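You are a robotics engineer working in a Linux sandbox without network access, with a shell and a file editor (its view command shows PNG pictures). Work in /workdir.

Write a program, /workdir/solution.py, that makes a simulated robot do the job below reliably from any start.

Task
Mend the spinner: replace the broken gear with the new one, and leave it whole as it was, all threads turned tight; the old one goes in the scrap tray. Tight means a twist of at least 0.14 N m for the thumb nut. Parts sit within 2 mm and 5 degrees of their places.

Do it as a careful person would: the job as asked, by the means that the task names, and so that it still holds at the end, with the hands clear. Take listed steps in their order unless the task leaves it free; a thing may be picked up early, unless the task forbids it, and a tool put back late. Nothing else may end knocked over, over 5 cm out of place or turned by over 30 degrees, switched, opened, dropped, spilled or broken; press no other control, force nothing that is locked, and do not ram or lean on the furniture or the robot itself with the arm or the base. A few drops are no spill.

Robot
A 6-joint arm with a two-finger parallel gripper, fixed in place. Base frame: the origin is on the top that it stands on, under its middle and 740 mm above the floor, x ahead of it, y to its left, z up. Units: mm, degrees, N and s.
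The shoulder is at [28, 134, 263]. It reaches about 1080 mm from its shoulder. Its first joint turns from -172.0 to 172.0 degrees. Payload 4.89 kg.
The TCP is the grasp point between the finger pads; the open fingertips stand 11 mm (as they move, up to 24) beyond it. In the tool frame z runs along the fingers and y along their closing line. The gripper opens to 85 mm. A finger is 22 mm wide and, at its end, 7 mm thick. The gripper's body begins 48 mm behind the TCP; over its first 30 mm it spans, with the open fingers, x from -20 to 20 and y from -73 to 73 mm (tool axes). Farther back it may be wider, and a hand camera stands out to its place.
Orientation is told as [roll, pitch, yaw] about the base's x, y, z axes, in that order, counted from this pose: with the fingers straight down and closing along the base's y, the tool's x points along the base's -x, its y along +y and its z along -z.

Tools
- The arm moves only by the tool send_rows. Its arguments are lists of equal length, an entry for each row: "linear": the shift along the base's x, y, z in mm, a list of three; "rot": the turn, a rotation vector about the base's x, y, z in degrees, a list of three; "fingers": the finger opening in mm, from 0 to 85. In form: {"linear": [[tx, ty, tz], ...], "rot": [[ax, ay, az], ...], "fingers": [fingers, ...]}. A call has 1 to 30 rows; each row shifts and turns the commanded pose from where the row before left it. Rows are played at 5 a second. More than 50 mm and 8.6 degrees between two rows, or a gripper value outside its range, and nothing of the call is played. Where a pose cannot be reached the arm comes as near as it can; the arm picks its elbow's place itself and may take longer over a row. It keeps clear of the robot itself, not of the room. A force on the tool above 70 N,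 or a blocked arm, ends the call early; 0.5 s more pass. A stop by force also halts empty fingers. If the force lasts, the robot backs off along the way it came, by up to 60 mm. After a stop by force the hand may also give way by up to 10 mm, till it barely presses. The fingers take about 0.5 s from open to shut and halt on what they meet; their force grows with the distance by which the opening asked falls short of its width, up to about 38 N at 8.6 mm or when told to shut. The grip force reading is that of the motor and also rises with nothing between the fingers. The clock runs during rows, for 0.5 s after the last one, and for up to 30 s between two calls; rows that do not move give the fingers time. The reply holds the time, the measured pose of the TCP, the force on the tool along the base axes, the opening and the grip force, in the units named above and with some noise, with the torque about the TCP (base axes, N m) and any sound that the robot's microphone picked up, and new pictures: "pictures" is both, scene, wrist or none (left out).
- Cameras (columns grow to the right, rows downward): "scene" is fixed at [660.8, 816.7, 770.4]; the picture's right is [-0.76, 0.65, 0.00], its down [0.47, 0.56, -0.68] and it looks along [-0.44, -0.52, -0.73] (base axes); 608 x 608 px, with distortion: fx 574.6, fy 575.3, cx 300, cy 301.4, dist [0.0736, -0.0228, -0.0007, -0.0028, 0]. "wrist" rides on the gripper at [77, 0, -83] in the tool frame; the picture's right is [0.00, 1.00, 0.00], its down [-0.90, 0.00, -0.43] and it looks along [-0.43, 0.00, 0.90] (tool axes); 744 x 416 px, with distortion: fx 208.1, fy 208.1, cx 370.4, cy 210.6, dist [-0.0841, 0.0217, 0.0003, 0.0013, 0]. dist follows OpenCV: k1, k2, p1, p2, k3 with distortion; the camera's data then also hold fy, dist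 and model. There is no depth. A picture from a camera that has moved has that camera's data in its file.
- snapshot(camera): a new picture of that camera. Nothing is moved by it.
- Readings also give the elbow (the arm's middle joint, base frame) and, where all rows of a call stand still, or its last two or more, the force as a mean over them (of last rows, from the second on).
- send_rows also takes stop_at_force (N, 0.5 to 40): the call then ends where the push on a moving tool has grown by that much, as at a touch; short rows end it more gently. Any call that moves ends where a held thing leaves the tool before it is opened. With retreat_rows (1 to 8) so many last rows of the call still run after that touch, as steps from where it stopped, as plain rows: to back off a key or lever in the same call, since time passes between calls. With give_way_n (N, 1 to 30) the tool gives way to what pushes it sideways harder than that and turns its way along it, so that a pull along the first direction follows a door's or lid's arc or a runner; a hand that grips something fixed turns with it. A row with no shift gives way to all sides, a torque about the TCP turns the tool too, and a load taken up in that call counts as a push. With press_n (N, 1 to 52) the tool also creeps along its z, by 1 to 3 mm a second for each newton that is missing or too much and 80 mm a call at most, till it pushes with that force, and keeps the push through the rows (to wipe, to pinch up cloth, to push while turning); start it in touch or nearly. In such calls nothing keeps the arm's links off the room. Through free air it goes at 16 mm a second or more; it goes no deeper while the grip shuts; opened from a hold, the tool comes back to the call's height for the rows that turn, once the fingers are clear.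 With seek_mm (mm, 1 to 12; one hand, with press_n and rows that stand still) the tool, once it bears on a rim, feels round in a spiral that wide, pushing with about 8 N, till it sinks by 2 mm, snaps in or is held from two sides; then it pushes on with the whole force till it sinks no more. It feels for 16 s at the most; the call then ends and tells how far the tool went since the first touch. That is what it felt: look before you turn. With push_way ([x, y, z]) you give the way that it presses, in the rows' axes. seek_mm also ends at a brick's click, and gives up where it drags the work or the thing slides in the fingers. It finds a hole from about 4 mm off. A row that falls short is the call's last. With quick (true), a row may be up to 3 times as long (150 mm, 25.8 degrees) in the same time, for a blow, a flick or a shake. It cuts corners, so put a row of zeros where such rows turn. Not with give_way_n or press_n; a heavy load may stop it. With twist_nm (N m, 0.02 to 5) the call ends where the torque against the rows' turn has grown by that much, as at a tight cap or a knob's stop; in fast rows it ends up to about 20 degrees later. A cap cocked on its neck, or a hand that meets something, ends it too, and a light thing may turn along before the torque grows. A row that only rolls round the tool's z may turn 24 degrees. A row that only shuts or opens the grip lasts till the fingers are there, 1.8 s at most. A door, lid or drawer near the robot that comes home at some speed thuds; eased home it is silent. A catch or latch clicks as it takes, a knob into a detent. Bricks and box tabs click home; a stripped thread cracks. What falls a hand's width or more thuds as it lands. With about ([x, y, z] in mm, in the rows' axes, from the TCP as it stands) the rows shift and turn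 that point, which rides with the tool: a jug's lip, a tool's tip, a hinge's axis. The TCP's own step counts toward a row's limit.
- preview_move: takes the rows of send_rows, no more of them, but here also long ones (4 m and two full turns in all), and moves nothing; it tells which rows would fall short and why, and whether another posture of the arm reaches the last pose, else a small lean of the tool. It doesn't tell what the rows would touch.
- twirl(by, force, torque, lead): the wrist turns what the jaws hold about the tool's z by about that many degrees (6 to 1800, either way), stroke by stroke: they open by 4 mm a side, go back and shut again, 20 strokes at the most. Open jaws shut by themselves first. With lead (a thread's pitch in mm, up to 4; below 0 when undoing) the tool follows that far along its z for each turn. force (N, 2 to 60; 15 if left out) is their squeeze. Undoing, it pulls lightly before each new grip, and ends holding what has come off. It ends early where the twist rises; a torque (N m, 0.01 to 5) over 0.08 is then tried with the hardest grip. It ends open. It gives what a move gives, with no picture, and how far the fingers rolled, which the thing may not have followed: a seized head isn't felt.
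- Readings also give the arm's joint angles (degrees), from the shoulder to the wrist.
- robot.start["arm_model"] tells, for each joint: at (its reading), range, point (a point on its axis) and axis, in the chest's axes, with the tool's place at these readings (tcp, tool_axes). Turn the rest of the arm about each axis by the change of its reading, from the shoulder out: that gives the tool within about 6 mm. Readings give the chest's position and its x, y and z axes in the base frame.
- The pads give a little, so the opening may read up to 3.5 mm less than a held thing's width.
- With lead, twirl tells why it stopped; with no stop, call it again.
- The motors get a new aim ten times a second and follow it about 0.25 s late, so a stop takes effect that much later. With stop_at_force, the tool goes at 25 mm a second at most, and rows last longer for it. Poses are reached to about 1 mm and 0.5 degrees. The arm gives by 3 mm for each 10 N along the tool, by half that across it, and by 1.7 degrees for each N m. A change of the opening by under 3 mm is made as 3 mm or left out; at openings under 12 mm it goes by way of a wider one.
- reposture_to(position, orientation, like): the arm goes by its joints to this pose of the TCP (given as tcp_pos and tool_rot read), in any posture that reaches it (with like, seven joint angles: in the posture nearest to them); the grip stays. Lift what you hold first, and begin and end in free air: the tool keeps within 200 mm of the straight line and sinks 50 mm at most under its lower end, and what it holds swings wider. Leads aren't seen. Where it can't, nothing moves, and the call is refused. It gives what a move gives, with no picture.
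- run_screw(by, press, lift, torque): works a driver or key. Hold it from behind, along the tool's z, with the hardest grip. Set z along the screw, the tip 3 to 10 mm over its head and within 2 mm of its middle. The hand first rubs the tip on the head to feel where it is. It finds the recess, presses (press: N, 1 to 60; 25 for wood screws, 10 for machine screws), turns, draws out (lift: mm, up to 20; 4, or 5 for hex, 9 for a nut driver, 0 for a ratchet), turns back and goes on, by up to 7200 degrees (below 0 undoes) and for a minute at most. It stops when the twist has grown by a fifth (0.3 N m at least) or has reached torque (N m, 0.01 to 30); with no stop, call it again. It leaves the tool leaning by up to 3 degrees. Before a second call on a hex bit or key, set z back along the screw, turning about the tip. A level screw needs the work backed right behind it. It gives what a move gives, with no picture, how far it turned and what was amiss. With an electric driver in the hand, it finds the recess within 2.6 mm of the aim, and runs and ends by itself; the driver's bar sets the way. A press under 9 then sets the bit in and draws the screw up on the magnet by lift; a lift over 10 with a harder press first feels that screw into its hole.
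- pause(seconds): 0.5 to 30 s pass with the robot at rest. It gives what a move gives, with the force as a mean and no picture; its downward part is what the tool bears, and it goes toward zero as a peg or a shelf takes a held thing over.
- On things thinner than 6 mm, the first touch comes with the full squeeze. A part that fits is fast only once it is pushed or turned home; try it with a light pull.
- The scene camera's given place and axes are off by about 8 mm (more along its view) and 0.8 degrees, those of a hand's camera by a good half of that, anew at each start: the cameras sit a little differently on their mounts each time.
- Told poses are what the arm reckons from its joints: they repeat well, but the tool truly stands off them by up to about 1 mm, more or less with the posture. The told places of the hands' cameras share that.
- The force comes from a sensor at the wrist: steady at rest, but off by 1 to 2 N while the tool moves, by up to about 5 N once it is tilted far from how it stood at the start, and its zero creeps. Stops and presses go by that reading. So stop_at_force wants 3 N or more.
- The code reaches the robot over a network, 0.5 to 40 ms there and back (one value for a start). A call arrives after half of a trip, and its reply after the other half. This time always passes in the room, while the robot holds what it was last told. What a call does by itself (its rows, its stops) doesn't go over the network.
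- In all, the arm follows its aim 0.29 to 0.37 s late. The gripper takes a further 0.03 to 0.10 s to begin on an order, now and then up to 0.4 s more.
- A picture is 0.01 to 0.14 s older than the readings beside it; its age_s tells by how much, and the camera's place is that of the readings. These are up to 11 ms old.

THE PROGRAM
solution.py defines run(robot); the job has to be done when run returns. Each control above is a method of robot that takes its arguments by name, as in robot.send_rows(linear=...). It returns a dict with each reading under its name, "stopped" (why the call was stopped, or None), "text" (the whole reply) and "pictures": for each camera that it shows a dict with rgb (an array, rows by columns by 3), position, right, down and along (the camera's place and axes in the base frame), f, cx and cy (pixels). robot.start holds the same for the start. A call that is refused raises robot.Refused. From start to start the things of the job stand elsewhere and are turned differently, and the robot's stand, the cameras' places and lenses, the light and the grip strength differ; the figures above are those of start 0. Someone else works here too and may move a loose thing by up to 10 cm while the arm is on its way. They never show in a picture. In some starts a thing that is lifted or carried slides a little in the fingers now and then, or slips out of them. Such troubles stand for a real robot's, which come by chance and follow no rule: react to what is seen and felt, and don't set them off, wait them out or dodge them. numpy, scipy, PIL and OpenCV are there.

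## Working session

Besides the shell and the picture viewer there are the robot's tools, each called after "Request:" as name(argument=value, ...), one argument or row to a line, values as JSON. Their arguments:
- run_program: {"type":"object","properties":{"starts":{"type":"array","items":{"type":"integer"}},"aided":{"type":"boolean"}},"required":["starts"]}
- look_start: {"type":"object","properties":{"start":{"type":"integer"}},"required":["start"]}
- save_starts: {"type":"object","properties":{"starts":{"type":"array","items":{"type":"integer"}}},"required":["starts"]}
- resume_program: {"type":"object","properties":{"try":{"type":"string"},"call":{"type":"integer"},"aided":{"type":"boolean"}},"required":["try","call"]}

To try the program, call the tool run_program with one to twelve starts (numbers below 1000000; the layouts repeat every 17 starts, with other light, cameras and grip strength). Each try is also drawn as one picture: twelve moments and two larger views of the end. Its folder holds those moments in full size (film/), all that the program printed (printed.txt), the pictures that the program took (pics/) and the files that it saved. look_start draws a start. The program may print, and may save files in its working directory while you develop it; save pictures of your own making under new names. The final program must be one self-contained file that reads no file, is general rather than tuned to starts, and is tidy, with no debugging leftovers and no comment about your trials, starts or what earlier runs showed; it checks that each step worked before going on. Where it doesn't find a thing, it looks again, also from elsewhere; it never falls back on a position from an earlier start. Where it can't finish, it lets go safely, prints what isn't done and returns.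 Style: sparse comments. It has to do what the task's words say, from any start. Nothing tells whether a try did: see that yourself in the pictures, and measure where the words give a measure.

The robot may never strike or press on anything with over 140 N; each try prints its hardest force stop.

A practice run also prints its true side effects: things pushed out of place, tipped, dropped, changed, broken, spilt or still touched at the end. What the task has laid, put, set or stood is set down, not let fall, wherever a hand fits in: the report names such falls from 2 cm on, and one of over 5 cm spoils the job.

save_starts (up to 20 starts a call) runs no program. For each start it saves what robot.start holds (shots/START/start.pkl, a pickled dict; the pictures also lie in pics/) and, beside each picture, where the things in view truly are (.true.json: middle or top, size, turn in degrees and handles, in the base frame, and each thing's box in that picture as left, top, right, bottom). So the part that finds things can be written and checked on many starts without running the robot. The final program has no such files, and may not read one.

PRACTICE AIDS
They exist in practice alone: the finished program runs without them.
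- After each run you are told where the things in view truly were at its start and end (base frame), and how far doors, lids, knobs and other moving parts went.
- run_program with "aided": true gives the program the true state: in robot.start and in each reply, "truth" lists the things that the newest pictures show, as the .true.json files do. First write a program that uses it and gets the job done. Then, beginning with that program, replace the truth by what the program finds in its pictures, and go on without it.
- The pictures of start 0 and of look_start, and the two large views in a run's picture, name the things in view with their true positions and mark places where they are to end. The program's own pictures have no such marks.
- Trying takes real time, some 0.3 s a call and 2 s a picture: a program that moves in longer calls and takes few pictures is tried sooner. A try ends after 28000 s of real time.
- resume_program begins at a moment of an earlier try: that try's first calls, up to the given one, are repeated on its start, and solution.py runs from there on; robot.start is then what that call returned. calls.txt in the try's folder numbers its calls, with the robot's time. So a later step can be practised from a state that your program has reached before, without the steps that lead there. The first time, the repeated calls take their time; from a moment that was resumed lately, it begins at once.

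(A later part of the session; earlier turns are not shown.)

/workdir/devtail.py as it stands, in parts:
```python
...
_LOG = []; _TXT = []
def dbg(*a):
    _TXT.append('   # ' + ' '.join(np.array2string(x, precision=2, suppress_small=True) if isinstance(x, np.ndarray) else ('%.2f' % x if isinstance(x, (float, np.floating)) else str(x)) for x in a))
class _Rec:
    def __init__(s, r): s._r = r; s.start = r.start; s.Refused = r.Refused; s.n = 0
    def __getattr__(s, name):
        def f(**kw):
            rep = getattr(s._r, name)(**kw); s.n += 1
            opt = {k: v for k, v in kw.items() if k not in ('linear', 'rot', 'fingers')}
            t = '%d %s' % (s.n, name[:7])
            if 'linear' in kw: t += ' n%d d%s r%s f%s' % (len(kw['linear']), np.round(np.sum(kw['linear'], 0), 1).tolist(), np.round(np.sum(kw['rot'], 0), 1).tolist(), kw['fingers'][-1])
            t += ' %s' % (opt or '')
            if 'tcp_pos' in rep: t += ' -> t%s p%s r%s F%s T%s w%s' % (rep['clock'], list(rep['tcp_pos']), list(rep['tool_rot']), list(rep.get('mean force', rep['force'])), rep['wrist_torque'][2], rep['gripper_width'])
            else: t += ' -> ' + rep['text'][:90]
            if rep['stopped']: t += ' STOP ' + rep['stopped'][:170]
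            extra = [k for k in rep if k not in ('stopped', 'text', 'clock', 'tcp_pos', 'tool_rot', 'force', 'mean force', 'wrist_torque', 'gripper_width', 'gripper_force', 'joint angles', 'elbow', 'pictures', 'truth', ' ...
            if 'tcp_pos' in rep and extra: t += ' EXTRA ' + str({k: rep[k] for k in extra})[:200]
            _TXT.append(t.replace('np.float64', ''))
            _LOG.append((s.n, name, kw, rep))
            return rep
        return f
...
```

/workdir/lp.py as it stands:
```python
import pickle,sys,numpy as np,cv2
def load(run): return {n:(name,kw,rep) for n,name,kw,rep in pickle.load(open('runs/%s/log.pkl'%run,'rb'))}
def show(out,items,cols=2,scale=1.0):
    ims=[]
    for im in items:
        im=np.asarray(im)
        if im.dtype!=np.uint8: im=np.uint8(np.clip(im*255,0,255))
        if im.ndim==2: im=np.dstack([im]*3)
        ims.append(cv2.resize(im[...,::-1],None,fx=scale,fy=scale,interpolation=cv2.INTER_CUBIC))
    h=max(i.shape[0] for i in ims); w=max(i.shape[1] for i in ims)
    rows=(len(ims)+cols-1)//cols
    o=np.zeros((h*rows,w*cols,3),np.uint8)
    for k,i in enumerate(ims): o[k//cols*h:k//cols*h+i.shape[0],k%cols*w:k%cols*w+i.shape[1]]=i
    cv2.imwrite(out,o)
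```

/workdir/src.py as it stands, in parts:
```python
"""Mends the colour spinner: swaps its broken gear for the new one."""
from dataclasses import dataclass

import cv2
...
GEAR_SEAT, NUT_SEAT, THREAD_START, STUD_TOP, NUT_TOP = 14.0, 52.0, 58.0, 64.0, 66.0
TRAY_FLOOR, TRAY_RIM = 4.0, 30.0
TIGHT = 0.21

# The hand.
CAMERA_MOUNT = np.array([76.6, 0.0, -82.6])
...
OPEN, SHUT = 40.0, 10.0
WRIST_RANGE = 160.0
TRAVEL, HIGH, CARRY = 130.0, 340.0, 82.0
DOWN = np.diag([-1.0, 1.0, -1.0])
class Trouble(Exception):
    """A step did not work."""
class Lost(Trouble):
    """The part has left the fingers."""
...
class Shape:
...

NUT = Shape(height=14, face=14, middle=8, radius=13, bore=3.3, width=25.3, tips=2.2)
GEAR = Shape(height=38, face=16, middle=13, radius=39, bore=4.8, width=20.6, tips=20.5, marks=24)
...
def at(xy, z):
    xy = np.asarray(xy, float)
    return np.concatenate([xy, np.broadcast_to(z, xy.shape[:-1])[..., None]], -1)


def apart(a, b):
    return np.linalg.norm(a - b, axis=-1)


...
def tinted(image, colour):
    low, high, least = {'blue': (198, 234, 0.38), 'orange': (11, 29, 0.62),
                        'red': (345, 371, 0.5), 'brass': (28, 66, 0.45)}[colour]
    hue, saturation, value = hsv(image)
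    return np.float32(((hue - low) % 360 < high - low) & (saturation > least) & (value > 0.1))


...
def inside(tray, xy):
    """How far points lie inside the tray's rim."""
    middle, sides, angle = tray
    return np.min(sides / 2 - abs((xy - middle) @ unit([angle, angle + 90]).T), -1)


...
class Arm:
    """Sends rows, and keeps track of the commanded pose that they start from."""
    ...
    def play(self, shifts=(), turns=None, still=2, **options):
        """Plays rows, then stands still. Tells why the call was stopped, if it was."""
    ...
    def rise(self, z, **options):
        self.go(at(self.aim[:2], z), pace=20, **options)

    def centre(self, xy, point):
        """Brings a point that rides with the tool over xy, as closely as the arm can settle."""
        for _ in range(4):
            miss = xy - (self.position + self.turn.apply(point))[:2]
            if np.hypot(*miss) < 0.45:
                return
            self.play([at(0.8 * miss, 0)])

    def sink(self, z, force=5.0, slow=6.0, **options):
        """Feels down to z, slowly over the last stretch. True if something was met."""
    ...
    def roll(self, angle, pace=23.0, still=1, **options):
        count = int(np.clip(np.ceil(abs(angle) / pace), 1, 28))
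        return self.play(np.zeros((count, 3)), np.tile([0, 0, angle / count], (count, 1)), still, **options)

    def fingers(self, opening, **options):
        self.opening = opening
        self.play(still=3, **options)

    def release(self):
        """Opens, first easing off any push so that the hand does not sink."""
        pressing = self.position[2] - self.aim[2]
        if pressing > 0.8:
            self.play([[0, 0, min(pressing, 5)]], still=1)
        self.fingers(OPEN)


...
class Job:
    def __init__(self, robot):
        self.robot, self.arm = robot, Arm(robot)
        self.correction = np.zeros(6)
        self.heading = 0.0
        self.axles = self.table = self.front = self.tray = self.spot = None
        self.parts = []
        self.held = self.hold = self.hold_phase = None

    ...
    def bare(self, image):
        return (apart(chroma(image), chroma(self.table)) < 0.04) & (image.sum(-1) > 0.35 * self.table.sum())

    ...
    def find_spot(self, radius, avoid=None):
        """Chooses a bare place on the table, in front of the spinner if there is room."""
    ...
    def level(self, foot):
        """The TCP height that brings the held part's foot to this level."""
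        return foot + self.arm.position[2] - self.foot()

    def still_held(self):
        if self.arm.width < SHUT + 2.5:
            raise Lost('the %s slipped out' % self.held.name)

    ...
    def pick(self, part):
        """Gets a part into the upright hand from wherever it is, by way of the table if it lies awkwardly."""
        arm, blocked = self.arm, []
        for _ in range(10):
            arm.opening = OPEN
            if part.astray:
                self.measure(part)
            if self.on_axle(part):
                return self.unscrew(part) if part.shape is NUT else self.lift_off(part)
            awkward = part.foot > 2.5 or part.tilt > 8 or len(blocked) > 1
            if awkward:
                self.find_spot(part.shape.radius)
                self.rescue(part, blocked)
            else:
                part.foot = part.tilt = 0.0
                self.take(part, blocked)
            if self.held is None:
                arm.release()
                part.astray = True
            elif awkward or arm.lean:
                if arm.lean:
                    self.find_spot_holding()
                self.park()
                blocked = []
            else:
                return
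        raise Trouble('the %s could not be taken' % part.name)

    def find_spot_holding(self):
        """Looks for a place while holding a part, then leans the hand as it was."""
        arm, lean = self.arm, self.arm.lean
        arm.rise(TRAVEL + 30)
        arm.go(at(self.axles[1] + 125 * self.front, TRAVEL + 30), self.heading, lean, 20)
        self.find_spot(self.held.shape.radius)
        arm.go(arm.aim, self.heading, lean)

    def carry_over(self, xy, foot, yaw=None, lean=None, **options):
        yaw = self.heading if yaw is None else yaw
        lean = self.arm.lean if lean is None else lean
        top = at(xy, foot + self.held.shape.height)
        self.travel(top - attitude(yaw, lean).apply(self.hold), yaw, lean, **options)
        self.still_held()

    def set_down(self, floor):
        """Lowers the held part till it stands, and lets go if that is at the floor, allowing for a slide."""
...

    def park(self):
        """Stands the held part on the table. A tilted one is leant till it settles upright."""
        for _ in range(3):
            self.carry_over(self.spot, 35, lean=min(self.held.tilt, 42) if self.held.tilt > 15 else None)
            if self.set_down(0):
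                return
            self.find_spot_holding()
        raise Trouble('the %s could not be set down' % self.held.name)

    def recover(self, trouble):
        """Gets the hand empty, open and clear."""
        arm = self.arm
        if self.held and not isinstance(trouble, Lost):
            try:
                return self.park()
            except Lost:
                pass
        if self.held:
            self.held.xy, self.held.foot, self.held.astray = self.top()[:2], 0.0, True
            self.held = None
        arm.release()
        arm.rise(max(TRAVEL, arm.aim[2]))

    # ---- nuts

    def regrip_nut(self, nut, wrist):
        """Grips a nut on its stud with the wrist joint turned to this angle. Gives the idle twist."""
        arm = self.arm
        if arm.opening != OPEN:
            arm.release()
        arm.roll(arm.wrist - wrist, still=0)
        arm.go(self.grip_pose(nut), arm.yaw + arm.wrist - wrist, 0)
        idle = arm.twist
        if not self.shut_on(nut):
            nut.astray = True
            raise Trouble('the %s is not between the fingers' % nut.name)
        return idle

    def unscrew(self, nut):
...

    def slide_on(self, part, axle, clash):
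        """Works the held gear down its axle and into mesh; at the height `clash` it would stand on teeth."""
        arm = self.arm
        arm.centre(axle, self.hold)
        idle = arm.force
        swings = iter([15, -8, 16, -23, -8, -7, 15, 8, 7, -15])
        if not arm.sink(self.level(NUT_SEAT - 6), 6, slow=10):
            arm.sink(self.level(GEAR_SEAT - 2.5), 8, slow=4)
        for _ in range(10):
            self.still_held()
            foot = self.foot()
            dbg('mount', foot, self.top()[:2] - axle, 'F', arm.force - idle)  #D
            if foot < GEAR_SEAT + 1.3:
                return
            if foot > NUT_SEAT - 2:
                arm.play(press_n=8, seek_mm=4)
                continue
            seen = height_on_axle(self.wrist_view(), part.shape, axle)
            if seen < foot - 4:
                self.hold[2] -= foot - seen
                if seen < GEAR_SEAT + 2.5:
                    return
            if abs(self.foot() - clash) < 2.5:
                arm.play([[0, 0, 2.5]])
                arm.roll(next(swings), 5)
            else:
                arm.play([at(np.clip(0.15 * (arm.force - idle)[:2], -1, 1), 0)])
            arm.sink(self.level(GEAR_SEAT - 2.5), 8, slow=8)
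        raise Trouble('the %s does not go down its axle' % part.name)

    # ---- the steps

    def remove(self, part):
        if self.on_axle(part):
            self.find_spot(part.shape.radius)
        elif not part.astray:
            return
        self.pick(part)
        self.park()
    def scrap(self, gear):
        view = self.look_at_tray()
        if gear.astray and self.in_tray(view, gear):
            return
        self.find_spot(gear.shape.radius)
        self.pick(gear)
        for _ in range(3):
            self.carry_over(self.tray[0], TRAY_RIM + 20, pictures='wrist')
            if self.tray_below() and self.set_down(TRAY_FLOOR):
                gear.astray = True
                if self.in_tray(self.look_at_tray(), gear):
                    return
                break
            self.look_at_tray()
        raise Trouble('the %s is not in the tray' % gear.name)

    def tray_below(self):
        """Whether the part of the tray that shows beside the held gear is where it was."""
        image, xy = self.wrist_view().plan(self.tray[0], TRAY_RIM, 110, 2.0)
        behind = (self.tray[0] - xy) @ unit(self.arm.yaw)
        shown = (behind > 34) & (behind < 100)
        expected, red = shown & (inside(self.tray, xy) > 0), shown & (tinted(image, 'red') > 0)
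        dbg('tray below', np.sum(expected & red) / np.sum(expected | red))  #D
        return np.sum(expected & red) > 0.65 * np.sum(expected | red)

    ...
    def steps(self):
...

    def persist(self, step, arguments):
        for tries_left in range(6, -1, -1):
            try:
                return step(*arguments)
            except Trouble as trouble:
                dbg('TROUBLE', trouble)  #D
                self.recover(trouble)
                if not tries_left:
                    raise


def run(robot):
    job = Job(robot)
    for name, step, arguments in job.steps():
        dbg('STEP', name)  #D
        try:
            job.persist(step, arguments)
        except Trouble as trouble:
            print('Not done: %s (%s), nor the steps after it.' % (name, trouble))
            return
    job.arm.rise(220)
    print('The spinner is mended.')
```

```bash
cd /workdir && cp src.py src_v2.py && python3 - <<'E'
import re
s=open('src.py').read()
def rep(a,b,n=1):
    global s
    assert s.count(a)==n,(a,s.count(a))
    s=s.replace(a,b)
rep("TRAVEL, HIGH, CARRY = 130.0, 340.0, 82.0","TRAVEL, HIGH, CARRY = 130.0, 340.0, 85.0")
rep("NUT = Shape(height=14, face=14, middle=8,","NUT = Shape(height=14, face=14, middle=12.5,")
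rep("awkward = part.foot > 2.5 or","awkward = part.foot > 4 or")
# tray
rep("""        shown = (behind > 34) & (behind < 100)
        expected, red = shown & (inside(self.tray, xy) > 0), shown & (tinted(image, 'red') > 0)
""","""        red = tinted(image, 'red') > 0
        shown = (behind > 34) & (behind < 100) & (red | self.bare(image))
        expected, red = shown & (inside(self.tray, xy) > 0), shown & red
""")
rep("""        self.find_spot(gear.shape.radius)
        self.pick(gear)
""","""        self.spot = None
        self.pick(gear)
""")
# slide_on
a=s.index("    def slide_on("); b=s.index("    # ---- the steps")
s=s[:a]+'''    def slide_on(self, part, axle, clash):
        """Works the held gear down its axle and into mesh; at the height `clash` it would stand on teeth."""
        arm = self.arm
        arm.centre(axle, self.hold)
        idle = arm.force
        swings = [15, -8, -15, 8]
        if not arm.sink(self.level(NUT_SEAT - 6), 6, slow=10):
            arm.sink(self.level(GEAR_SEAT - 2.5), 8, slow=4)
        for _ in range(7):
            self.still_held()
            foot = self.foot()
            dbg('mount', foot, self.top()[:2] - axle, 'F', arm.force - idle)  #D
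            if foot < GEAR_SEAT + 1.3:
                return
            if foot > NUT_SEAT - 2:
                arm.play(press_n=8, seek_mm=4)
                continue
            if abs(foot - clash) < 2.5 and swings:
                arm.play([[0, 0, 2.5]])
                arm.roll(swings.pop(0), 5)
            else:
                arm.play([at(np.clip(0.15 * (arm.force - idle)[:2], -1, 1), 0)])
            arm.sink(self.level(GEAR_SEAT - 2.5), 8, slow=8)
        # Below this it may be seated already, having slid in the fingers.
        if self.foot() > GEAR_SEAT + 18:
            raise Trouble('the %s does not go down its axle' % part.name)

'''+s[b:]
# park / recover
rep("""                if arm.lean:
                    self.find_spot_holding()
                self.park()
""","""                self.spot = self.spot if awkward else None
                self.park()
""")
a=s.index("    def find_spot_holding("); b=s.index("    def carry_over(")
s=s[:a]+s[b:]
a=s.index("    def park("); b=s.index("    # ---- nuts")
s=s[:a]+'''    def park(self):
        """Stands the held part on the table. A tilted one is leant till it settles upright."""
        part = self.held
        lean = min(part.tilt, 42) if part.tilt > 15 else self.arm.lean
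        for _ in range(3):
            if self.spot is None:
                self.find_spot(part.shape.radius)
            self.carry_over(self.spot, 35, lean=lean)
            if self.set_down(0):
                return
            self.spot = None
        raise Trouble('the %s could not be set down' % part.name)

    def lose(self):
        part, top = self.held, self.top()
        part.xy, part.foot, part.astray, self.held = top[:2], 0.0, True, None

    def clear_hand(self):
        """Gets the hand empty, open and clear."""
        if self.held:
            self.still_held()
            self.park()
        self.arm.release()
        self.arm.rise(max(TRAVEL, self.arm.aim[2]))

    def give_up(self):
        """Puts down what is held, right below if no place can be found for it."""
        try:
            self.clear_hand()
        except (Trouble, self.robot.Refused):
            if self.held and self.arm.width > SHUT + 2.5:
                with suppress(Lost):
                    self.arm.sink(self.level(-2))
            self.held = None
            self.arm.release()
            self.arm.play([[0, 0, 15]] * 6, stop_at_force=15)

'''+s[b:]
a=s.index("    def persist("); 
s=s[:a]+'''    def persist(self, step, arguments):
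        for attempt in range(TRIES):
            try:
                if attempt:
                    self.clear_hand()
                return step(*arguments)
            except (Trouble, self.robot.Refused) as trouble:
                dbg('TROUBLE', trouble)  #D
                if self.held and isinstance(trouble, Lost):
                    self.lose()
                if attempt == TRIES - 1:
                    raise Trouble(trouble)


def run(robot):
    job = Job(robot)
    for name, step, arguments in job.steps():
        dbg('STEP', name)  #D
        try:
            job.persist(step, arguments)
        except Trouble as trouble:
            job.give_up()
            print('Not done: %s (%s), nor the steps after it.' % (name, trouble))
            return
    job.arm.rise(220)
    print('The spinner is mended.')
'''
rep("TIGHT = 0.21\n","TIGHT = 0.21\nTRIES = 9\n")
rep("from dataclasses import dataclass\n","from contextlib import suppress\nfrom dataclasses import dataclass\n")
rep("""    def carry_over(self, xy, foot, yaw=None, lean=None, **options):
        yaw = self.heading if yaw is None else yaw
        lean = self.arm.lean if lean is None else lean
""","""    def carry_over(self, xy, foot, yaw=None, lean=0.0, **options):
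        yaw = self.heading if yaw is None else yaw
""")
open('src.py','w').write(s)
E
cat > stress.py <<'E'

_jobs = []
_init = Job.__init__
def _init2(self, robot):
    _init(self, robot); _jobs.append(self)
    self.rng = np.random.default_rng(int(robot.start['pictures']['scene']['f'] * 1000) + SEED); self.drops = {}
Job.__init__ = _init2
_play = Arm.play
def _play2(self, shifts=(), turns=None, still=2, **options):
    job = _jobs[-1]; shifts = np.reshape(shifts, (-1, 3))
    if job.held and self.opening == SHUT and len(shifts) >= 3 and not (set(options) - {'pictures'}) and np.linalg.norm(shifts.sum(0)) > 25 \
            and job.drops.get(job.held.name, 0) < PER_PART and sum(job.drops.values()) < TOTAL and job.held.name in WHICH:
        k = job.rng.integers(1, len(shifts))
        p = self.aim + shifts[:k + 1].sum(0)
        over = apart(job.axles, p[:2]).min() < 70
        foot = job.foot() + shifts[:k + 1, 2].sum()
        if job.rng.random() < (P_OVER if over else P_ELSE) and foot > job.held.foot + 25:
            job.drops[job.held.name] = job.drops.get(job.held.name, 0) + 1
            n = min(k + 2, len(shifts))
            turns = np.zeros_like(shifts) if turns is None else turns
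            f = [SHUT] * k + [self.width + 6] * (n - k + 2)
            z = np.zeros((2, 3))
            self.now = self.robot.send_rows(linear=np.vstack([shifts[:n], z]).tolist(), rot=np.vstack([turns[:n], z]).tolist(), fingers=f)
            self.now = self.robot.send_rows(linear=z.tolist(), rot=z.tolist(), fingers=[SHUT] * 2, pictures='both')
            self.aim, self.aim_turn = self.position, self.turn
            dbg('DROP', job.held.name, p, 'foot', foot, [(t['name'], t.get('middle')) for t in self.now.get('truth', []) if job.held.name.split()[-1] in t['name']] if 0 else '')
            raise Lost('dropped')
    return _play(self, shifts, turns, still, **options)
Arm.play = _play2
E
cat > build.py <<'E'
import sys
src=open('/workdir/src.py').read()
if 'final' in sys.argv:
    out=''.join(l for l in src.splitlines(True) if not l.rstrip().endswith('#D'))
else:
    out=src+open('/workdir/devtail.py').read()
    if 'stress' in sys.argv:
        out+="\nSEED=0; PER_PART=1; TOTAL=3; P_OVER=0.4; P_ELSE=0.1; WHICH=['wheel nut','gear nut','colour wheel','broken gear','new gear']\n"+'\n'.join(sys.argv[sys.argv.index('stress')+1:])+open('/workdir/stress.py').read()
compile(out,'solution.py','exec')
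open('/workdir/solution.py','w').write(out)
print(len(out.splitlines()),'lines')
E
python3 build.py stress "TOTAL=2" "P_OVER=0.25" "P_ELSE=0.05"; python3 -c "
from lp import *
a=load('012_start9'); print(a[156][2]['truth'])" | cut -c1-900
```

```text
1137 lines
[{'name': 'crank gear', 'centre': [315.0, -428.0, 33.0], 'size': [114.0, 114.0, 38.0], 'yaw': -45.0, 'tilt': 0, 'foot_top_z': [14.0, 52.0]}, {'name': 'new gear', 'centre': [64.0, -337.0, 19.0], 'size': [78.0, 78.0, 38.0], 'yaw': 104.0, 'tilt': 0, 'foot_top_z': [0.0, 38.0]}, {'name': 'colour wheel', 'centre': [228.0, -520.0, 19.0], 'size': [72.0, 72.0, 38.0], 'yaw': -45.0, 'tilt': 0, 'foot_top_z': [0.0, 38.0]}, {'name': 'thumb nut', 'centre': [315.0, -428.0, 59.0], 'size': [26.0, 26.0, 14.0], 'yaw': -45.0, 'tilt': 0, 'foot_top_z': [52.0, 66.0]}, {'name': 'thumb nut', 'centre': [278.0, -568.0, 7.0], 'size': [26.0, 26.0, 14.0], 'yaw': -100.0, 'tilt': 0, 'foot_top_z': [0.0, 14.0]}, {'name': 'thumb nut', 'centre': [328.0, -617.0, 7.0], 'size': [26.0, 26.0, 14.0], 'yaw': -101.0, 'tilt': 0, 'foot_top_z': [0.0, 14.0]}, {'name': 'broken gear', 'centre': [252.0, -294.0, 173.0], 'size': [78.0, 78.0
```

```bash
cd /workdir && python3 - <<'E'
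s=open('devtail.py').read()
s=s.replace("class _Rec:","""    if a[0] in ('measured', 'DROP'):
        for _, _, _, r in _LOG[::-1]:
            if r.get('truth'):
                key = a[1].split()[-1] if 'nut' in a[1] else a[1]
                _TXT.append('   # TRUE ' + '; '.join('%s tilt %s z%s' % (t['centre'], t.get('tilt'), t.get('foot_top_z')) for t in r['truth'] if key in t['name']))
                break
class _Rec:""")
open('devtail.py','w').write(s)
E
python3 build.py stress "TOTAL=2" "P_OVER=0.25" "P_ELSE=0.05"
```

```text
1143 lines
```

Request:
run_program(
  starts=[9,4,8,10,13,14,17,18,19,20,22,23],
  aided=true,
)

```text
start 9: the program ran to its end; ended at 812 s after 407 calls; force stops 0; side effects: none; picture: runs/013_start9/film.png
truly, at the start (base frame, mm): crank gear middle [315.0, -428.0, 33.0], turned -45.0 degrees; new gear middle [64.0, -337.0, 19.0], turned 104.0 degrees; colour wheel middle [405.0, -518.0, 33.0], turned -45.0 degrees; thumb nut middle [315.0, -428.0, 59.0], turned -45.0 degrees; thumb nut middle [366.0, -479.0, 59.0], turned -45.0 degrees; thumb nut middle [405.0, -518.0, 59.0], turned -45.0 degrees; broken gear middle [366.0, -479.0, 33.0], turned -45.0 degrees; scrap tray top [198.0, -240.0, 4.0], turned -41.0 degrees; leaflet middle [446.0, -179.0, 133.0], turned -34.0 degrees; scrap tray middle [198.0, -240.0, 15.0], turned -41.0 degrees
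truly, at the end (base frame, mm): crank gear middle [315.0, -428.0, 33.0], turned -45.0 degrees; new gear middle [367.0, -480.0, 33.0], turned 105.0 degrees; colour wheel middle [405.0, -518.0, 33.0], turned -45.0 degrees; thumb nut middle [315.0, -428.0, 59.0], turned -45.0 degrees; thumb nut middle [366.0, -479.0, 59.0], turned -91.0 degrees; thumb nut middle [405.0, -518.0, 59.0], turned -97.0 degrees; broken gear middle [197.0, -239.0, 23.0], turned -45.0 degrees; scrap tray top [198.0, -240.0, 4.0], turned -41.0 degrees; leaflet middle [446.0, -179.0, 133.0], turned -34.0 degrees; scrap tray middle [198.0, -240.0, 15.0], turned -41.0 degrees
The spinner is mended.

start 4: the program ran to its end; ended at 709 s after 322 calls; force stops 0; side effects: none; picture: runs/013_start4/film.png
truly, at the start (base frame, mm): crank gear middle [80.0, 575.0, 33.0], turned 90.0 degrees; new gear middle [214.0, 440.0, 19.0], turned -89.0 degrees; colour wheel middle [80.0, 703.0, 33.0], turned 90.0 degrees; thumb nut middle [80.0, 575.0, 59.0], turned 90.0 degrees; thumb nut middle [80.0, 648.0, 59.0], turned 90.0 degrees; thumb nut middle [80.0, 703.0, 59.0], turned 90.0 degrees; broken gear middle [80.0, 648.0, 33.0], turned 90.0 degrees; scrap tray top [30.0, 360.0, 4.0], turned 94.0 degrees; leaflet middle [-223.0, 554.0, 133.0], turned 97.0 degrees
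truly, at the end (base frame, mm): crank gear middle [80.0, 575.0, 33.0], turned 90.0 degrees; new gear middle [80.0, 648.0, 33.0], turned -90.0 degrees; colour wheel middle [80.0, 703.0, 33.0], turned 90.0 degrees; thumb nut middle [80.0, 575.0, 59.0], turned 90.0 degrees; thumb nut middle [80.0, 648.0, 59.0], turned 16.0 degrees; thumb nut middle [80.0, 703.0, 59.0], turned 13.0 degrees; broken gear middle [30.0, 360.0, 23.0], turned 90.0 degrees; scrap tray top [30.0, 360.0, 4.0], turned 94.0 degrees; leaflet middle [-223.0, 554.0, 133.0], turned 97.0 degrees; scrap tray middle [30.0, 360.0, 15.0], turned 94.0 degrees
The spinner is mended.

start 8: the program ran to its end; ended at 858 s after 414 calls; force stops 0; side effects: none; picture: runs/013_start8/film.png
truly, at the start (base frame, mm): crank gear middle [492.0, -322.0, 33.0], turned -45.0 degrees; new gear middle [314.0, -345.0, 19.0], turned 173.0 degrees; colour wheel middle [582.0, -412.0, 33.0], turned -45.0 degrees; thumb nut middle [492.0, -322.0, 59.0], turned -45.0 degrees; thumb nut middle [543.0, -373.0, 59.0], turned -45.0 degrees; thumb nut middle [582.0, -412.0, 59.0], turned -45.0 degrees; broken gear middle [543.0, -373.0, 33.0], turned -45.0 degrees; scrap tray top [375.0, -134.0, 4.0], turned -41.0 degrees; leaflet middle [621.0, -14.0, 133.0], turned -37.0 degrees; scrap tray middle [375.0, -134.0, 15.0], turned -41.0 degrees
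truly, at the end (base frame, mm): crank gear middle [492.0, -322.0, 33.0], turned -59.0 degrees; new gear middle [543.0, -373.0, 33.0], turned 60.0 degrees; colour wheel middle [582.0, -412.0, 33.0], turned -45.0 degrees; thumb nut middle [492.0, -322.0, 59.0], turned -45.0 degrees; thumb nut middle [543.0, -373.0, 59.0], turned -139.0 degrees; thumb nut middle [582.0, -412.0, 59.0], turned -118.0 degrees; broken gear middle [374.0, -134.0, 23.0], turned 28.0 degrees; scrap tray top [375.0, -134.0, 4.0], turned -41.0 degrees; scrap tray middle [375.0, -134.0, 15.0], turned -41.0 degrees; leaflet middle [621.0, -14.0, 133.0], turned -37.0 degrees
The spinner is mended.

start 10: the program ran to its end; ended at 761 s after 364 calls; force stops 0; side effects: none; picture: runs/013_start10/film.png
truly, at the start (base frame, mm): crank gear middle [492.0, -322.0, 33.0], turned -45.0 degrees; new gear middle [276.0, -248.0, 19.0], turned -60.0 degrees; colour wheel middle [582.0, -412.0, 33.0], turned -45.0 degrees; thumb nut middle [492.0, -322.0, 59.0], turned -45.0 degrees; thumb nut middle [543.0, -373.0, 59.0], turned -45.0 degrees; thumb nut middle [582.0, -412.0, 59.0], turned -45.0 degrees; broken gear middle [543.0, -373.0, 33.0], turned -45.0 degrees; scrap tray top [375.0, -134.0, 4.0], turned -41.0 degrees; leaflet middle [591.0, -40.0, 133.0], turned -57.0 degrees; scrap tray middle [375.0, -134.0, 15.0], turned -41.0 degrees
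truly, at the end (base frame, mm): crank gear middle [492.0, -322.0, 33.0], turned -45.0 degrees; new gear middle [543.0, -373.0, 33.0], turned -45.0 degrees; colour wheel middle [582.0, -412.0, 33.0], turned -46.0 degrees; thumb nut middle [492.0, -322.0, 59.0], turned -45.0 degrees; thumb nut middle [543.0, -373.0, 59.0], turned -118.0 degrees; thumb nut middle [582.0, -412.0, 59.0], turned -122.0 degrees; broken gear middle [375.0, -134.0, 23.0], turned -47.0 degrees; scrap tray top [375.0, -134.0, 4.0], turned -41.0 degrees; leaflet middle [591.0, -40.0, 133.0], turned -57.0 degrees; scrap tray middle [375.0, -134.0, 15.0], turned -41.0 degrees
The spinner is mended.

start 13: the program ran to its end; ended at 710 s after 351 calls; force stops 0; side effects: none; picture: runs/013_start13/film.png
truly, at the start (base frame, mm): crank gear middle [80.0, 575.0, 33.0], turned 90.0 degrees; new gear middle [199.0, 366.0, 19.0], turned -87.0 degrees; colour wheel middle [80.0, 703.0, 33.0], turned 90.0 degrees; thumb nut middle [80.0, 575.0, 59.0], turned 90.0 degrees; thumb nut middle [80.0, 648.0, 59.0], turned 90.0 degrees; thumb nut middle [80.0, 703.0, 59.0], turned 90.0 degrees; broken gear middle [80.0, 648.0, 33.0], turned 90.0 degrees; scrap tray top [30.0, 360.0, 4.0], turned 94.0 degrees; leaflet middle [-236.0, 579.0, 133.0], turned 93.0 degrees; scrap tray middle [30.0, 360.0, 15.0], turned 94.0 degrees
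truly, at the end (base frame, mm): crank gear middle [80.0, 575.0, 33.0], turned 90.0 degrees; new gear middle [80.0, 648.0, 33.0], turned -90.0 degrees; colour wheel middle [80.0, 703.0, 33.0], turned 90.0 degrees; thumb nut middle [80.0, 575.0, 59.0], turned 90.0 degrees; thumb nut middle [80.0, 648.0, 59.0], turned 15.0 degrees; thumb nut middle [80.0, 703.0, 59.0], turned 16.0 degrees; broken gear middle [30.0, 359.0, 23.0], turned 90.0 degrees; scrap tray top [30.0, 360.0, 4.0], turned 94.0 degrees; leaflet middle [-236.0, 579.0, 133.0], turned 93.0 degrees; scrap tray middle [30.0, 360.0, 15.0], turned 94.0 degrees
The spinner is mended.

start 14: the program ran to its end; ended at 864 s after 428 calls; force stops 0; side effects: none; picture: runs/013_start14/film.png
truly, at the start (base frame, mm): crank gear middle [80.0, 575.0, 33.0], turned 90.0 degrees; new gear middle [163.0, 374.0, 19.0], turned -70.0 degrees; colour wheel middle [80.0, 703.0, 33.0], turned 90.0 degrees; thumb nut middle [80.0, 575.0, 59.0], turned 90.0 degrees; thumb nut middle [80.0, 648.0, 59.0], turned 90.0 degrees; thumb nut middle [80.0, 703.0, 59.0], turned 90.0 degrees; broken gear middle [80.0, 648.0, 33.0], turned 90.0 degrees; scrap tray top [30.0, 360.0, 4.0], turned 94.0 degrees; leaflet middle [-211.0, 441.0, 133.0], turned 104.0 degrees; scrap tray middle [30.0, 360.0, 15.0], turned 94.0 degrees
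truly, at the end (base frame, mm): crank gear middle [80.0, 575.0, 33.0], turned 92.0 degrees; new gear middle [80.0, 648.0, 33.0], turned -68.0 degrees; colour wheel middle [80.0, 702.0, 33.0], turned 105.0 degrees; thumb nut middle [80.0, 575.0, 59.0], turned 90.0 degrees; thumb nut middle [239.0, 639.0, 7.0], turned 165.0 degrees; thumb nut middle [205.0, 718.0, 7.0], turned 15.0 degrees; broken gear middle [30.0, 359.0, 23.0], turned 90.0 degrees; scrap tray top [30.0, 360.0, 4.0], turned 94.0 degrees; scrap tray middle [30.0, 360.0, 15.0], turned 94.0 degrees
Not done: tighten the gear nut (the gear nut does not find its stud), nor the steps after it.

start 17: the program ran to its end; ended at 746 s after 354 calls; force stops 0; side effects: none; picture: runs/013_start17/film.png
truly, at the start (base frame, mm): crank gear middle [130.0, 475.0, 33.0], turned 90.0 degrees; new gear middle [277.0, 539.0, 19.0], turned -7.0 degrees; colour wheel middle [130.0, 603.0, 33.0], turned 90.0 degrees; thumb nut middle [130.0, 475.0, 59.0], turned 90.0 degrees; thumb nut middle [130.0, 548.0, 59.0], turned 90.0 degrees; thumb nut middle [130.0, 603.0, 59.0], turned 90.0 degrees; broken gear middle [130.0, 548.0, 33.0], turned 90.0 degrees; scrap tray top [299.0, 256.0, 4.0], turned -174.0 degrees; scrap tray middle [299.0, 256.0, 15.0], turned -174.0 degrees; leaflet middle [-86.0, 438.0, 133.0], turned 84.0 degrees
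truly, at the end (base frame, mm): crank gear middle [130.0, 475.0, 33.0], turned 90.0 degrees; new gear middle [130.0, 548.0, 33.0], turned -1.0 degrees; colour wheel middle [130.0, 603.0, 33.0], turned 90.0 degrees; thumb nut middle [130.0, 475.0, 59.0], turned 90.0 degrees; thumb nut middle [130.0, 548.0, 59.0], turned 37.0 degrees; thumb nut middle [130.0, 603.0, 59.0], turned 14.0 degrees; broken gear middle [299.0, 256.0, 23.0], turned 85.0 degrees; scrap tray top [299.0, 256.0, 4.0], turned -174.0 degrees; leaflet middle [-86.0, 438.0, 133.0], turned 84.0 degrees; scrap tray middle [299.0, 256.0, 15.0], turned -174.0 degrees
The spinner is mended.

start 18: the program ran to its end; ended at 741 s after 351 calls; force stops 0; side effects: none; picture: runs/013_start18/film.png
truly, at the start (base frame, mm): crank gear middle [428.0, 386.0, 33.0], turned 45.0 degrees; new gear middle [452.0, 214.0, 19.0], turned -66.0 degrees; colour wheel middle [518.0, 476.0, 33.0], turned 45.0 degrees; thumb nut middle [428.0, 386.0, 59.0], turned 45.0 degrees; thumb nut middle [479.0, 437.0, 59.0], turned 45.0 degrees; thumb nut middle [518.0, 476.0, 59.0], turned 45.0 degrees; broken gear middle [479.0, 437.0, 33.0], turned 45.0 degrees; scrap tray top [240.0, 269.0, 4.0], turned 49.0 degrees; scrap tray middle [240.0, 269.0, 15.0], turned 49.0 degrees
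truly, at the end (base frame, mm): crank gear middle [428.0, 385.0, 33.0], turned 45.0 degrees; new gear middle [479.0, 437.0, 33.0], turned -45.0 degrees; colour wheel middle [518.0, 476.0, 33.0], turned 46.0 degrees; thumb nut middle [428.0, 386.0, 59.0], turned 45.0 degrees; thumb nut middle [479.0, 437.0, 59.0], turned 5.0 degrees; thumb nut middle [518.0, 476.0, 59.0], turned -27.0 degrees; broken gear middle [240.0, 269.0, 23.0], turned 45.0 degrees; scrap tray top [240.0, 269.0, 4.0], turned 49.0 degrees; scrap tray middle [240.0, 269.0, 15.0], turned 49.0 degrees; leaflet middle [132.0, 445.0, 133.0], turned 42.0 degrees
The spinner is mended.

start 19: the program ran to its end; ended at 1884 s after 1096 calls; force stops 0; side effects: spinner nut2 on the floor; picture: runs/013_start19/film.png
truly, at the start (base frame, mm): crank gear middle [130.0, 575.0, 33.0], turned 90.0 degrees; new gear middle [255.0, 363.0, 19.0], turned -115.0 degrees; colour wheel middle [130.0, 703.0, 33.0], turned 90.0 degrees; thumb nut middle [130.0, 575.0, 59.0], turned 90.0 degrees; thumb nut middle [130.0, 648.0, 59.0], turned 90.0 degrees; thumb nut middle [130.0, 703.0, 59.0], turned 90.0 degrees; broken gear middle [130.0, 648.0, 33.0], turned 90.0 degrees; scrap tray top [80.0, 360.0, 4.0], turned 94.0 degrees; leaflet middle [-177.0, 503.0, 133.0], turned 80.0 degrees; scrap tray middle [80.0, 360.0, 15.0], turned 94.0 degrees
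truly, at the end (base frame, mm): crank gear middle [130.0, 576.0, 33.0], turned 90.0 degrees; new gear middle [130.0, 648.0, 33.0], turned -120.0 degrees; colour wheel middle [130.0, 703.0, 33.0], turned 94.0 degrees; thumb nut middle [130.0, 575.0, 59.0], turned 90.0 degrees; thumb nut middle [130.0, 648.0, 59.0], turned 16.0 degrees; broken gear middle [80.0, 360.0, 23.0], turned 84.0 degrees
Not done: tighten the wheel nut (the wheel nut is out of reach), nor the steps after it.

start 20: the program ran to its end; ended at 840 s after 399 calls; force stops 0; side effects: none; picture: runs/013_start20/film.png
truly, at the start (base frame, mm): crank gear middle [180.0, 575.0, 33.0], turned 90.0 degrees; new gear middle [267.0, 421.0, 19.0], turned -50.0 degrees; colour wheel middle [180.0, 703.0, 33.0], turned 90.0 degrees; thumb nut middle [180.0, 575.0, 59.0], turned 90.0 degrees; thumb nut middle [180.0, 648.0, 59.0], turned 90.0 degrees; thumb nut middle [180.0, 703.0, 59.0], turned 90.0 degrees; broken gear middle [180.0, 648.0, 33.0], turned 90.0 degrees; scrap tray top [130.0, 360.0, 4.0], turned 94.0 degrees
truly, at the end (base frame, mm): crank gear middle [180.0, 575.0, 33.0], turned 90.0 degrees; new gear middle [180.0, 648.0, 33.0], turned -29.0 degrees; colour wheel middle [180.0, 703.0, 33.0], turned 30.0 degrees; thumb nut middle [180.0, 575.0, 59.0], turned 90.0 degrees; thumb nut middle [180.0, 648.0, 59.0], turned 31.0 degrees; thumb nut middle [180.0, 703.0, 59.0], turned 35.0 degrees; broken gear middle [131.0, 359.0, 23.0], turned 91.0 degrees; scrap tray top [130.0, 360.0, 4.0], turned 94.0 degrees; scrap tray middle [130.0, 360.0, 15.0], turned 94.0 degrees; leaflet middle [-84.0, 413.0, 133.0], turned 84.0 degrees
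The spinner is mended.

start 22: the program ran to its end; ended at 721 s after 353 calls; force stops 0; side effects: none; picture: runs/013_start22/film.png
truly, at the start (base frame, mm): crank gear middle [80.0, 575.0, 33.0], turned 90.0 degrees; new gear middle [222.0, 450.0, 19.0], turned 145.0 degrees; colour wheel middle [80.0, 703.0, 33.0], turned 90.0 degrees; thumb nut middle [80.0, 575.0, 59.0], turned 90.0 degrees; thumb nut middle [80.0, 648.0, 59.0], turned 90.0 degrees; thumb nut middle [80.0, 703.0, 59.0], turned 90.0 degrees; broken gear middle [80.0, 648.0, 33.0], turned 90.0 degrees; scrap tray top [30.0, 360.0, 4.0], turned 94.0 degrees; scrap tray middle [30.0, 360.0, 15.0], turned 94.0 degrees; leaflet middle [-214.0, 515.0, 133.0], turned 86.0 degrees
truly, at the end (base frame, mm): crank gear middle [80.0, 575.0, 33.0], turned 90.0 degrees; new gear middle [222.0, 450.0, 19.0], turned 145.0 degrees; colour wheel middle [80.0, 703.0, 33.0], turned 93.0 degrees; thumb nut middle [80.0, 575.0, 59.0], turned 90.0 degrees; thumb nut middle [205.0, 719.0, 7.0], turned 15.0 degrees; thumb nut middle [106.0, 706.0, 43.0], turned 16.0 degrees; broken gear middle [80.0, 648.0, 33.0], turned 90.0 degrees; scrap tray top [30.0, 360.0, 4.0], turned 94.0 degrees; leaflet middle [-214.0, 515.0, 133.0], turned 86.0 degrees; scrap tray middle [30.0, 360.0, 15.0], turned 94.0 degrees
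Not done: take off the colour wheel (the colour wheel could not be gripped), nor the steps after it.

start 23: the program ran to its end; ended at 663 s after 319 calls; force stops 0; side effects: none; picture: runs/013_start23/film.png
truly, at the start (base frame, mm): crank gear middle [130.0, 575.0, 33.0], turned 90.0 degrees; new gear middle [227.0, 435.0, 19.0], turned -116.0 degrees; colour wheel middle [130.0, 703.0, 33.0], turned 90.0 degrees; thumb nut middle [130.0, 575.0, 59.0], turned 90.0 degrees; thumb nut middle [130.0, 648.0, 59.0], turned 90.0 degrees; thumb nut middle [130.0, 703.0, 59.0], turned 90.0 degrees; broken gear middle [130.0, 648.0, 33.0], turned 90.0 degrees; scrap tray top [80.0, 360.0, 4.0], turned 94.0 degrees; scrap tray middle [80.0, 360.0, 15.0], turned 94.0 degrees
truly, at the end (base frame, mm): crank gear middle [130.0, 575.0, 33.0], turned 90.0 degrees; new gear middle [130.0, 648.0, 33.0], turned -120.0 degrees; colour wheel middle [130.0, 703.0, 33.0], turned 90.0 degrees; thumb nut middle [130.0, 575.0, 59.0], turned 90.0 degrees; thumb nut middle [130.0, 648.0, 59.0], turned 14.0 degrees; thumb nut middle [130.0, 703.0, 59.0], turned 17.0 degrees; broken gear middle [80.0, 360.0, 23.0], turned 90.0 degrees; scrap tray top [80.0, 360.0, 4.0], turned 94.0 degrees; scrap tray middle [80.0, 360.0, 15.0], turned 94.0 degrees; leaflet middle [-167.0, 416.0, 133.0], turned 82.0 degrees
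The spinner is mended.
```

```bash
cd /workdir; for s in 9 4 8 10 13 14 17 18 19 20 22 23; do echo "== $s"; grep -E "# (TROUBLE|DROP|TRUE|measured)|Traceback" runs/013_start$s/trace.txt | grep -v "TROUBLE dropped" | uniq | sed 's/\.0\b//g; s/   # //; s/  */ /g' | cut -c1-170 | head -22; done
```

```text
== 9
DROP broken gear [ 366.55 -479.3 108.99] foot 64.09 
TRUE [366, -479, 33] tilt 0 z[14, 52]
measured broken gear [ 366.4 -479.29] foot 14.00 tilt 0.00 0.00 score 2.43
TRUE [366, -479, 33] tilt 0 z[14, 52]
measured new gear [ 64.04 -336.8 ] foot 0.98 tilt 2.23 -130.35 score 2.61
TRUE [64, -337, 19] tilt 0 z[0, 38]
DROP gear nut [ 277.67 -567.66 94.35] foot 67.75 
TRUE [315, -428, 59] tilt 0 z[52, 66]; [278, -568, 7] tilt 0 z[0, 14]; [328, -617, 7] tilt 0 z[0, 14]
measured gear nut [ 277.32 -568.17] foot -0.50 tilt 0.00 0.00 score 2.79
TRUE [315, -428, 59] tilt 0 z[52, 66]; [278, -568, 7] tilt 0 z[0, 14]; [328, -617, 7] tilt 0 z[0, 14]
== 4
== 8
DROP broken gear [ 481.03 -286.19 129.56] foot 84.82 
TRUE [499, -276, 48] tilt 43 z[-2, 98]
measured broken gear [ 499.84 -282.69] foot 33.00 tilt 0.00 0.00 score 1.83
TRUE [499, -276, 48] tilt 43 z[-2, 98]
DROP new gear [ 540.83 -373.36 130. ] foot 84.65 
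TRUE [499, -393, 36] tilt 17 z[6, 66]
measured new gear [ 497.9 -397.41] foot 19.85 tilt 17.48 -88.39 score 2.44
TRUE [499, -393, 36] tilt 17 z[6, 66]
measured new gear [ 339.63 -352.81] foot 2.99 tilt 1.80 128.54 score 2.66
TRUE [340, -353, 19] tilt 0 z[0, 38]
measured gear nut [ 408.99 -528.25] foot -0.50 tilt 0.00 0.00 score 2.86
TRUE [492, -322, 59] tilt 0 z[52, 66]; [410, -528, 7] tilt 0 z[0, 14]; [504, -511, 7] tilt 0 z[0, 14]
== 10
DROP colour wheel [ 511.83 -412.31 134.22] foot 84.12 
TRUE [522, -426, 31] tilt 0 z[12, 50]
measured colour wheel [ 522.07 -425.42] foot 14.00 tilt 0.73 76.96 score 2.91
TRUE [522, -426, 31] tilt 0 z[12, 50]
measured new gear [ 221.86 -254.07] foot 1.00 tilt 0.30 138.70 score 2.66
TRUE [222, -254, 19] tilt 0 z[0, 38]
== 13
measured colour wheel [195.64 520.4 ] foot 2.00 tilt 0.43 -138.53 score 2.91
TRUE [196, 521, 19] tilt 0 z[0, 38]
TROUBLE the gear nut slid in the fingers
== 14
measured new gear [213.37 413.24] foot 0.99 tilt 1.32 113.50 score 2.63
TRUE [213, 413, 19] tilt 0 z[0, 38]
TROUBLE a part slipped out
measured gear nut [262.95 638.93] foot -4.50 tilt 0.00 0.00 score 2.83
TRUE [80, 575, 59] tilt 0 z[52, 66]; [263, 639, 7] tilt 180 z[0, 14]; [205, 718, 7] tilt 0 z[0, 14]
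TROUBLE the gear nut does not find its stud
DROP gear nut [101.27 646.87 111.7 ] foot 85.00 
TRUE [80, 575, 59] tilt 0 z[52, 66]; [239, 638, 7] tilt 180 z[0, 14]; [205, 718, 7] tilt 0 z[0, 14]
measured gear nut [238.53 638.39] foot -4.50 tilt 0.00 0.00 score 2.84
TRUE [80, 575, 59] tilt 0 z[52, 66]; [239, 638, 7] tilt 180 z[0, 14]; [205, 718, 7] tilt 0 z[0, 14]
TROUBLE the gear nut does not find its stud
TROUBLE the gear nut slid in the fingers
TROUBLE the gear nut does not find its stud
== 17
DROP broken gear [129.39 547.48 128.37] foot 83.47 
TRUE [130, 548, 33] tilt 0 z[14, 52]
measured broken gear [129.17 547.6 ] foot 14.50 tilt 0.00 0.00 score 2.46
TRUE [130, 548, 33] tilt 0 z[14, 52]
measured colour wheel [185.05 333.38] foot 1.98 tilt 2.63 -74.46 score 2.92
TRUE [186, 334, 19] tilt 0 z[0, 38]
== 18
measured gear nut [541.19 297.5 ] foot -0.50 tilt 0.00 0.00 score 2.78
TRUE [428, 386, 59] tilt 0 z[52, 66]; [540, 298, 7] tilt 0 z[0, 14]; [618, 399, 7] tilt 0 z[0, 14]
== 19
TROUBLE a part slipped out
measured wheel nut [153.28 710.07] foot 25.50 tilt 90.00 -65.08 score 1.53
TRUE [130, 575, 59] tilt 0 z[52, 66]; [130, 648, 59] tilt 0 z[52, 66]
TROUBLE the wheel nut was not found
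measured wheel nut [107.9 696.53] foot 23.50 tilt 90.00 -72.24 score 1.31
TRUE [130, 575, 59] tilt 0 z[52, 66]; [130, 648, 59] tilt 0 z[52, 66]
TROUBLE the wheel nut was not found
measured wheel nut [153.45 710.17] foot 23.50 tilt 90.00 -65.64 score 1.50
TRUE [130, 575, 59] tilt 0 z[52, 66]; [130, 648, 59] tilt 0 z[52, 66]
measured wheel nut [153.7 710.07] foot 23.50 tilt 90.00 -66.26 score 1.54
TRUE [130, 575, 59] tilt 0 z[52, 66]; [130, 648, 59] tilt 0 z[52, 66]
measured wheel nut [154.37 712.25] foot 29.50 tilt 0.00 -66.26 score 1.49
TRUE [130, 575, 59] tilt 0 z[52, 66]; [130, 648, 59] tilt 0 z[52, 66]
TROUBLE the wheel nut was not found
measured wheel nut [170.25 519.54] foot -4.50 tilt 90.00 -53.27 score 1.91
TRUE [130, 575, 59] tilt 0 z[52, 66]; [130, 648, 59] tilt 0 z[52, 66]
measured wheel nut [170.09 519.02] foot -6.50 tilt 90.00 -50.30 score 1.98
TRUE [130, 575, 59] tilt 0 z[52, 66]; [130, 648, 59] tilt 0 z[52, 66]
measured wheel nut [169.91 519.54] foot -6.50 tilt 90.00 -50.63 score 1.95
TRUE [130, 575, 59] tilt 0 z[52, 66]; [130, 648, 59] tilt 0 z[52, 66]
measured wheel nut [168.75 518.9 ] foot -4.50 tilt 90.00 -52.86 score 1.91
TRUE [130, 575, 59] tilt 0 z[52, 66]; [130, 648, 59] tilt 0 z[52, 66]
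== 20
DROP colour wheel [270.04 614.31 134.79] foot 84.92 
TRUE [277, 606, 24] tilt 19 z[-10, 59]
measured colour wheel [283.8 606.31] foot 3.06 tilt 19.72 6.82 score 2.73
TRUE [277, 606, 24] tilt 19 z[-10, 59]
measured colour wheel [308.34 505.39] foot 2.00 tilt 0.90 -175.17 score 2.84
TRUE [308, 506, 19] tilt 0 z[0, 38]
DROP broken gear [180.2 647.68 94.4 ] foot 49.50 
TRUE [180, 648, 33] tilt 0 z[14, 52]
measured broken gear [180.11 647.71] foot 14.00 tilt 0.00 0.00 score 2.44
TRUE [180, 648, 33] tilt 0 z[14, 52]
== 22
DROP wheel nut [124.38 708.26 110.78] foot 85.01 
TRUE [80, 575, 59] tilt 0 z[52, 66]; [80, 648, 59] tilt 0 z[52, 66]; [106, 704, 43] tilt 1 z[35, 50]
measured wheel nut [ 27.55 742.52] foot -4.50 tilt 90.00 158.04 score 1.73
TRUE [80, 575, 59] tilt 0 z[52, 66]; [80, 648, 59] tilt 0 z[52, 66]; [106, 704, 43] tilt 1 z[35, 50]
measured wheel nut [ 27.31 741.93] foot -4.50 tilt 90.00 162.63 score 1.69
TRUE [80, 575, 59] tilt 0 z[52, 66]; [80, 648, 59] tilt 0 z[52, 66]; [106, 704, 43] tilt 1 z[35, 50]
measured wheel nut [ 27.85 742.25] foot -4.50 tilt 90.00 160.12 score 1.76
TRUE [80, 575, 59] tilt 0 z[52, 66]; [80, 648, 59] tilt 0 z[52, 66]; [106, 704, 43] tilt 1 z[35, 50]
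measured wheel nut [ 27.58 742.64] foot -4.50 tilt 90.00 160.11 score 1.73
TRUE [80, 575, 59] tilt 0 z[52, 66]; [80, 648, 59] tilt 0 z[52, 66]; [106, 704, 43] tilt 1 z[35, 50]
measured wheel nut [ 27.38 742.02] foot -4.50 tilt 90.00 160.70 score 1.73
TRUE [80, 575, 59] tilt 0 z[52, 66]; [80, 648, 59] tilt 0 z[52, 66]; [106, 704, 43] tilt 1 z[35, 50]
measured wheel nut [ 28.1 742.42] foot -4.50 tilt 90.00 158.34 score 1.67
TRUE [80, 575, 59] tilt 0 z[52, 66]; [80, 648, 59] tilt 0 z[52, 66]; [106, 704, 43] tilt 0 z[36, 50]
measured wheel nut [ 27.85 742.61] foot -2.50 tilt 90.00 152.81 score 1.73
TRUE [80, 575, 59] tilt 0 z[52, 66]; [80, 648, 59] tilt 0 z[52, 66]; [106, 705, 43] tilt 0 z[36, 50]
TROUBLE the wheel nut is out of reach
TROUBLE the colour wheel could not be gripped
measured colour wheel [ 80.4 702.81] foot 13.50 tilt 0.00 0.00 score 2.72
TRUE [80, 703, 33] tilt 1 z[13, 52]
TROUBLE the colour wheel could not be gripped
measured colour wheel [ 80.4 702.81] foot 13.50 tilt 0.00 0.00 score 2.72
== 23
```

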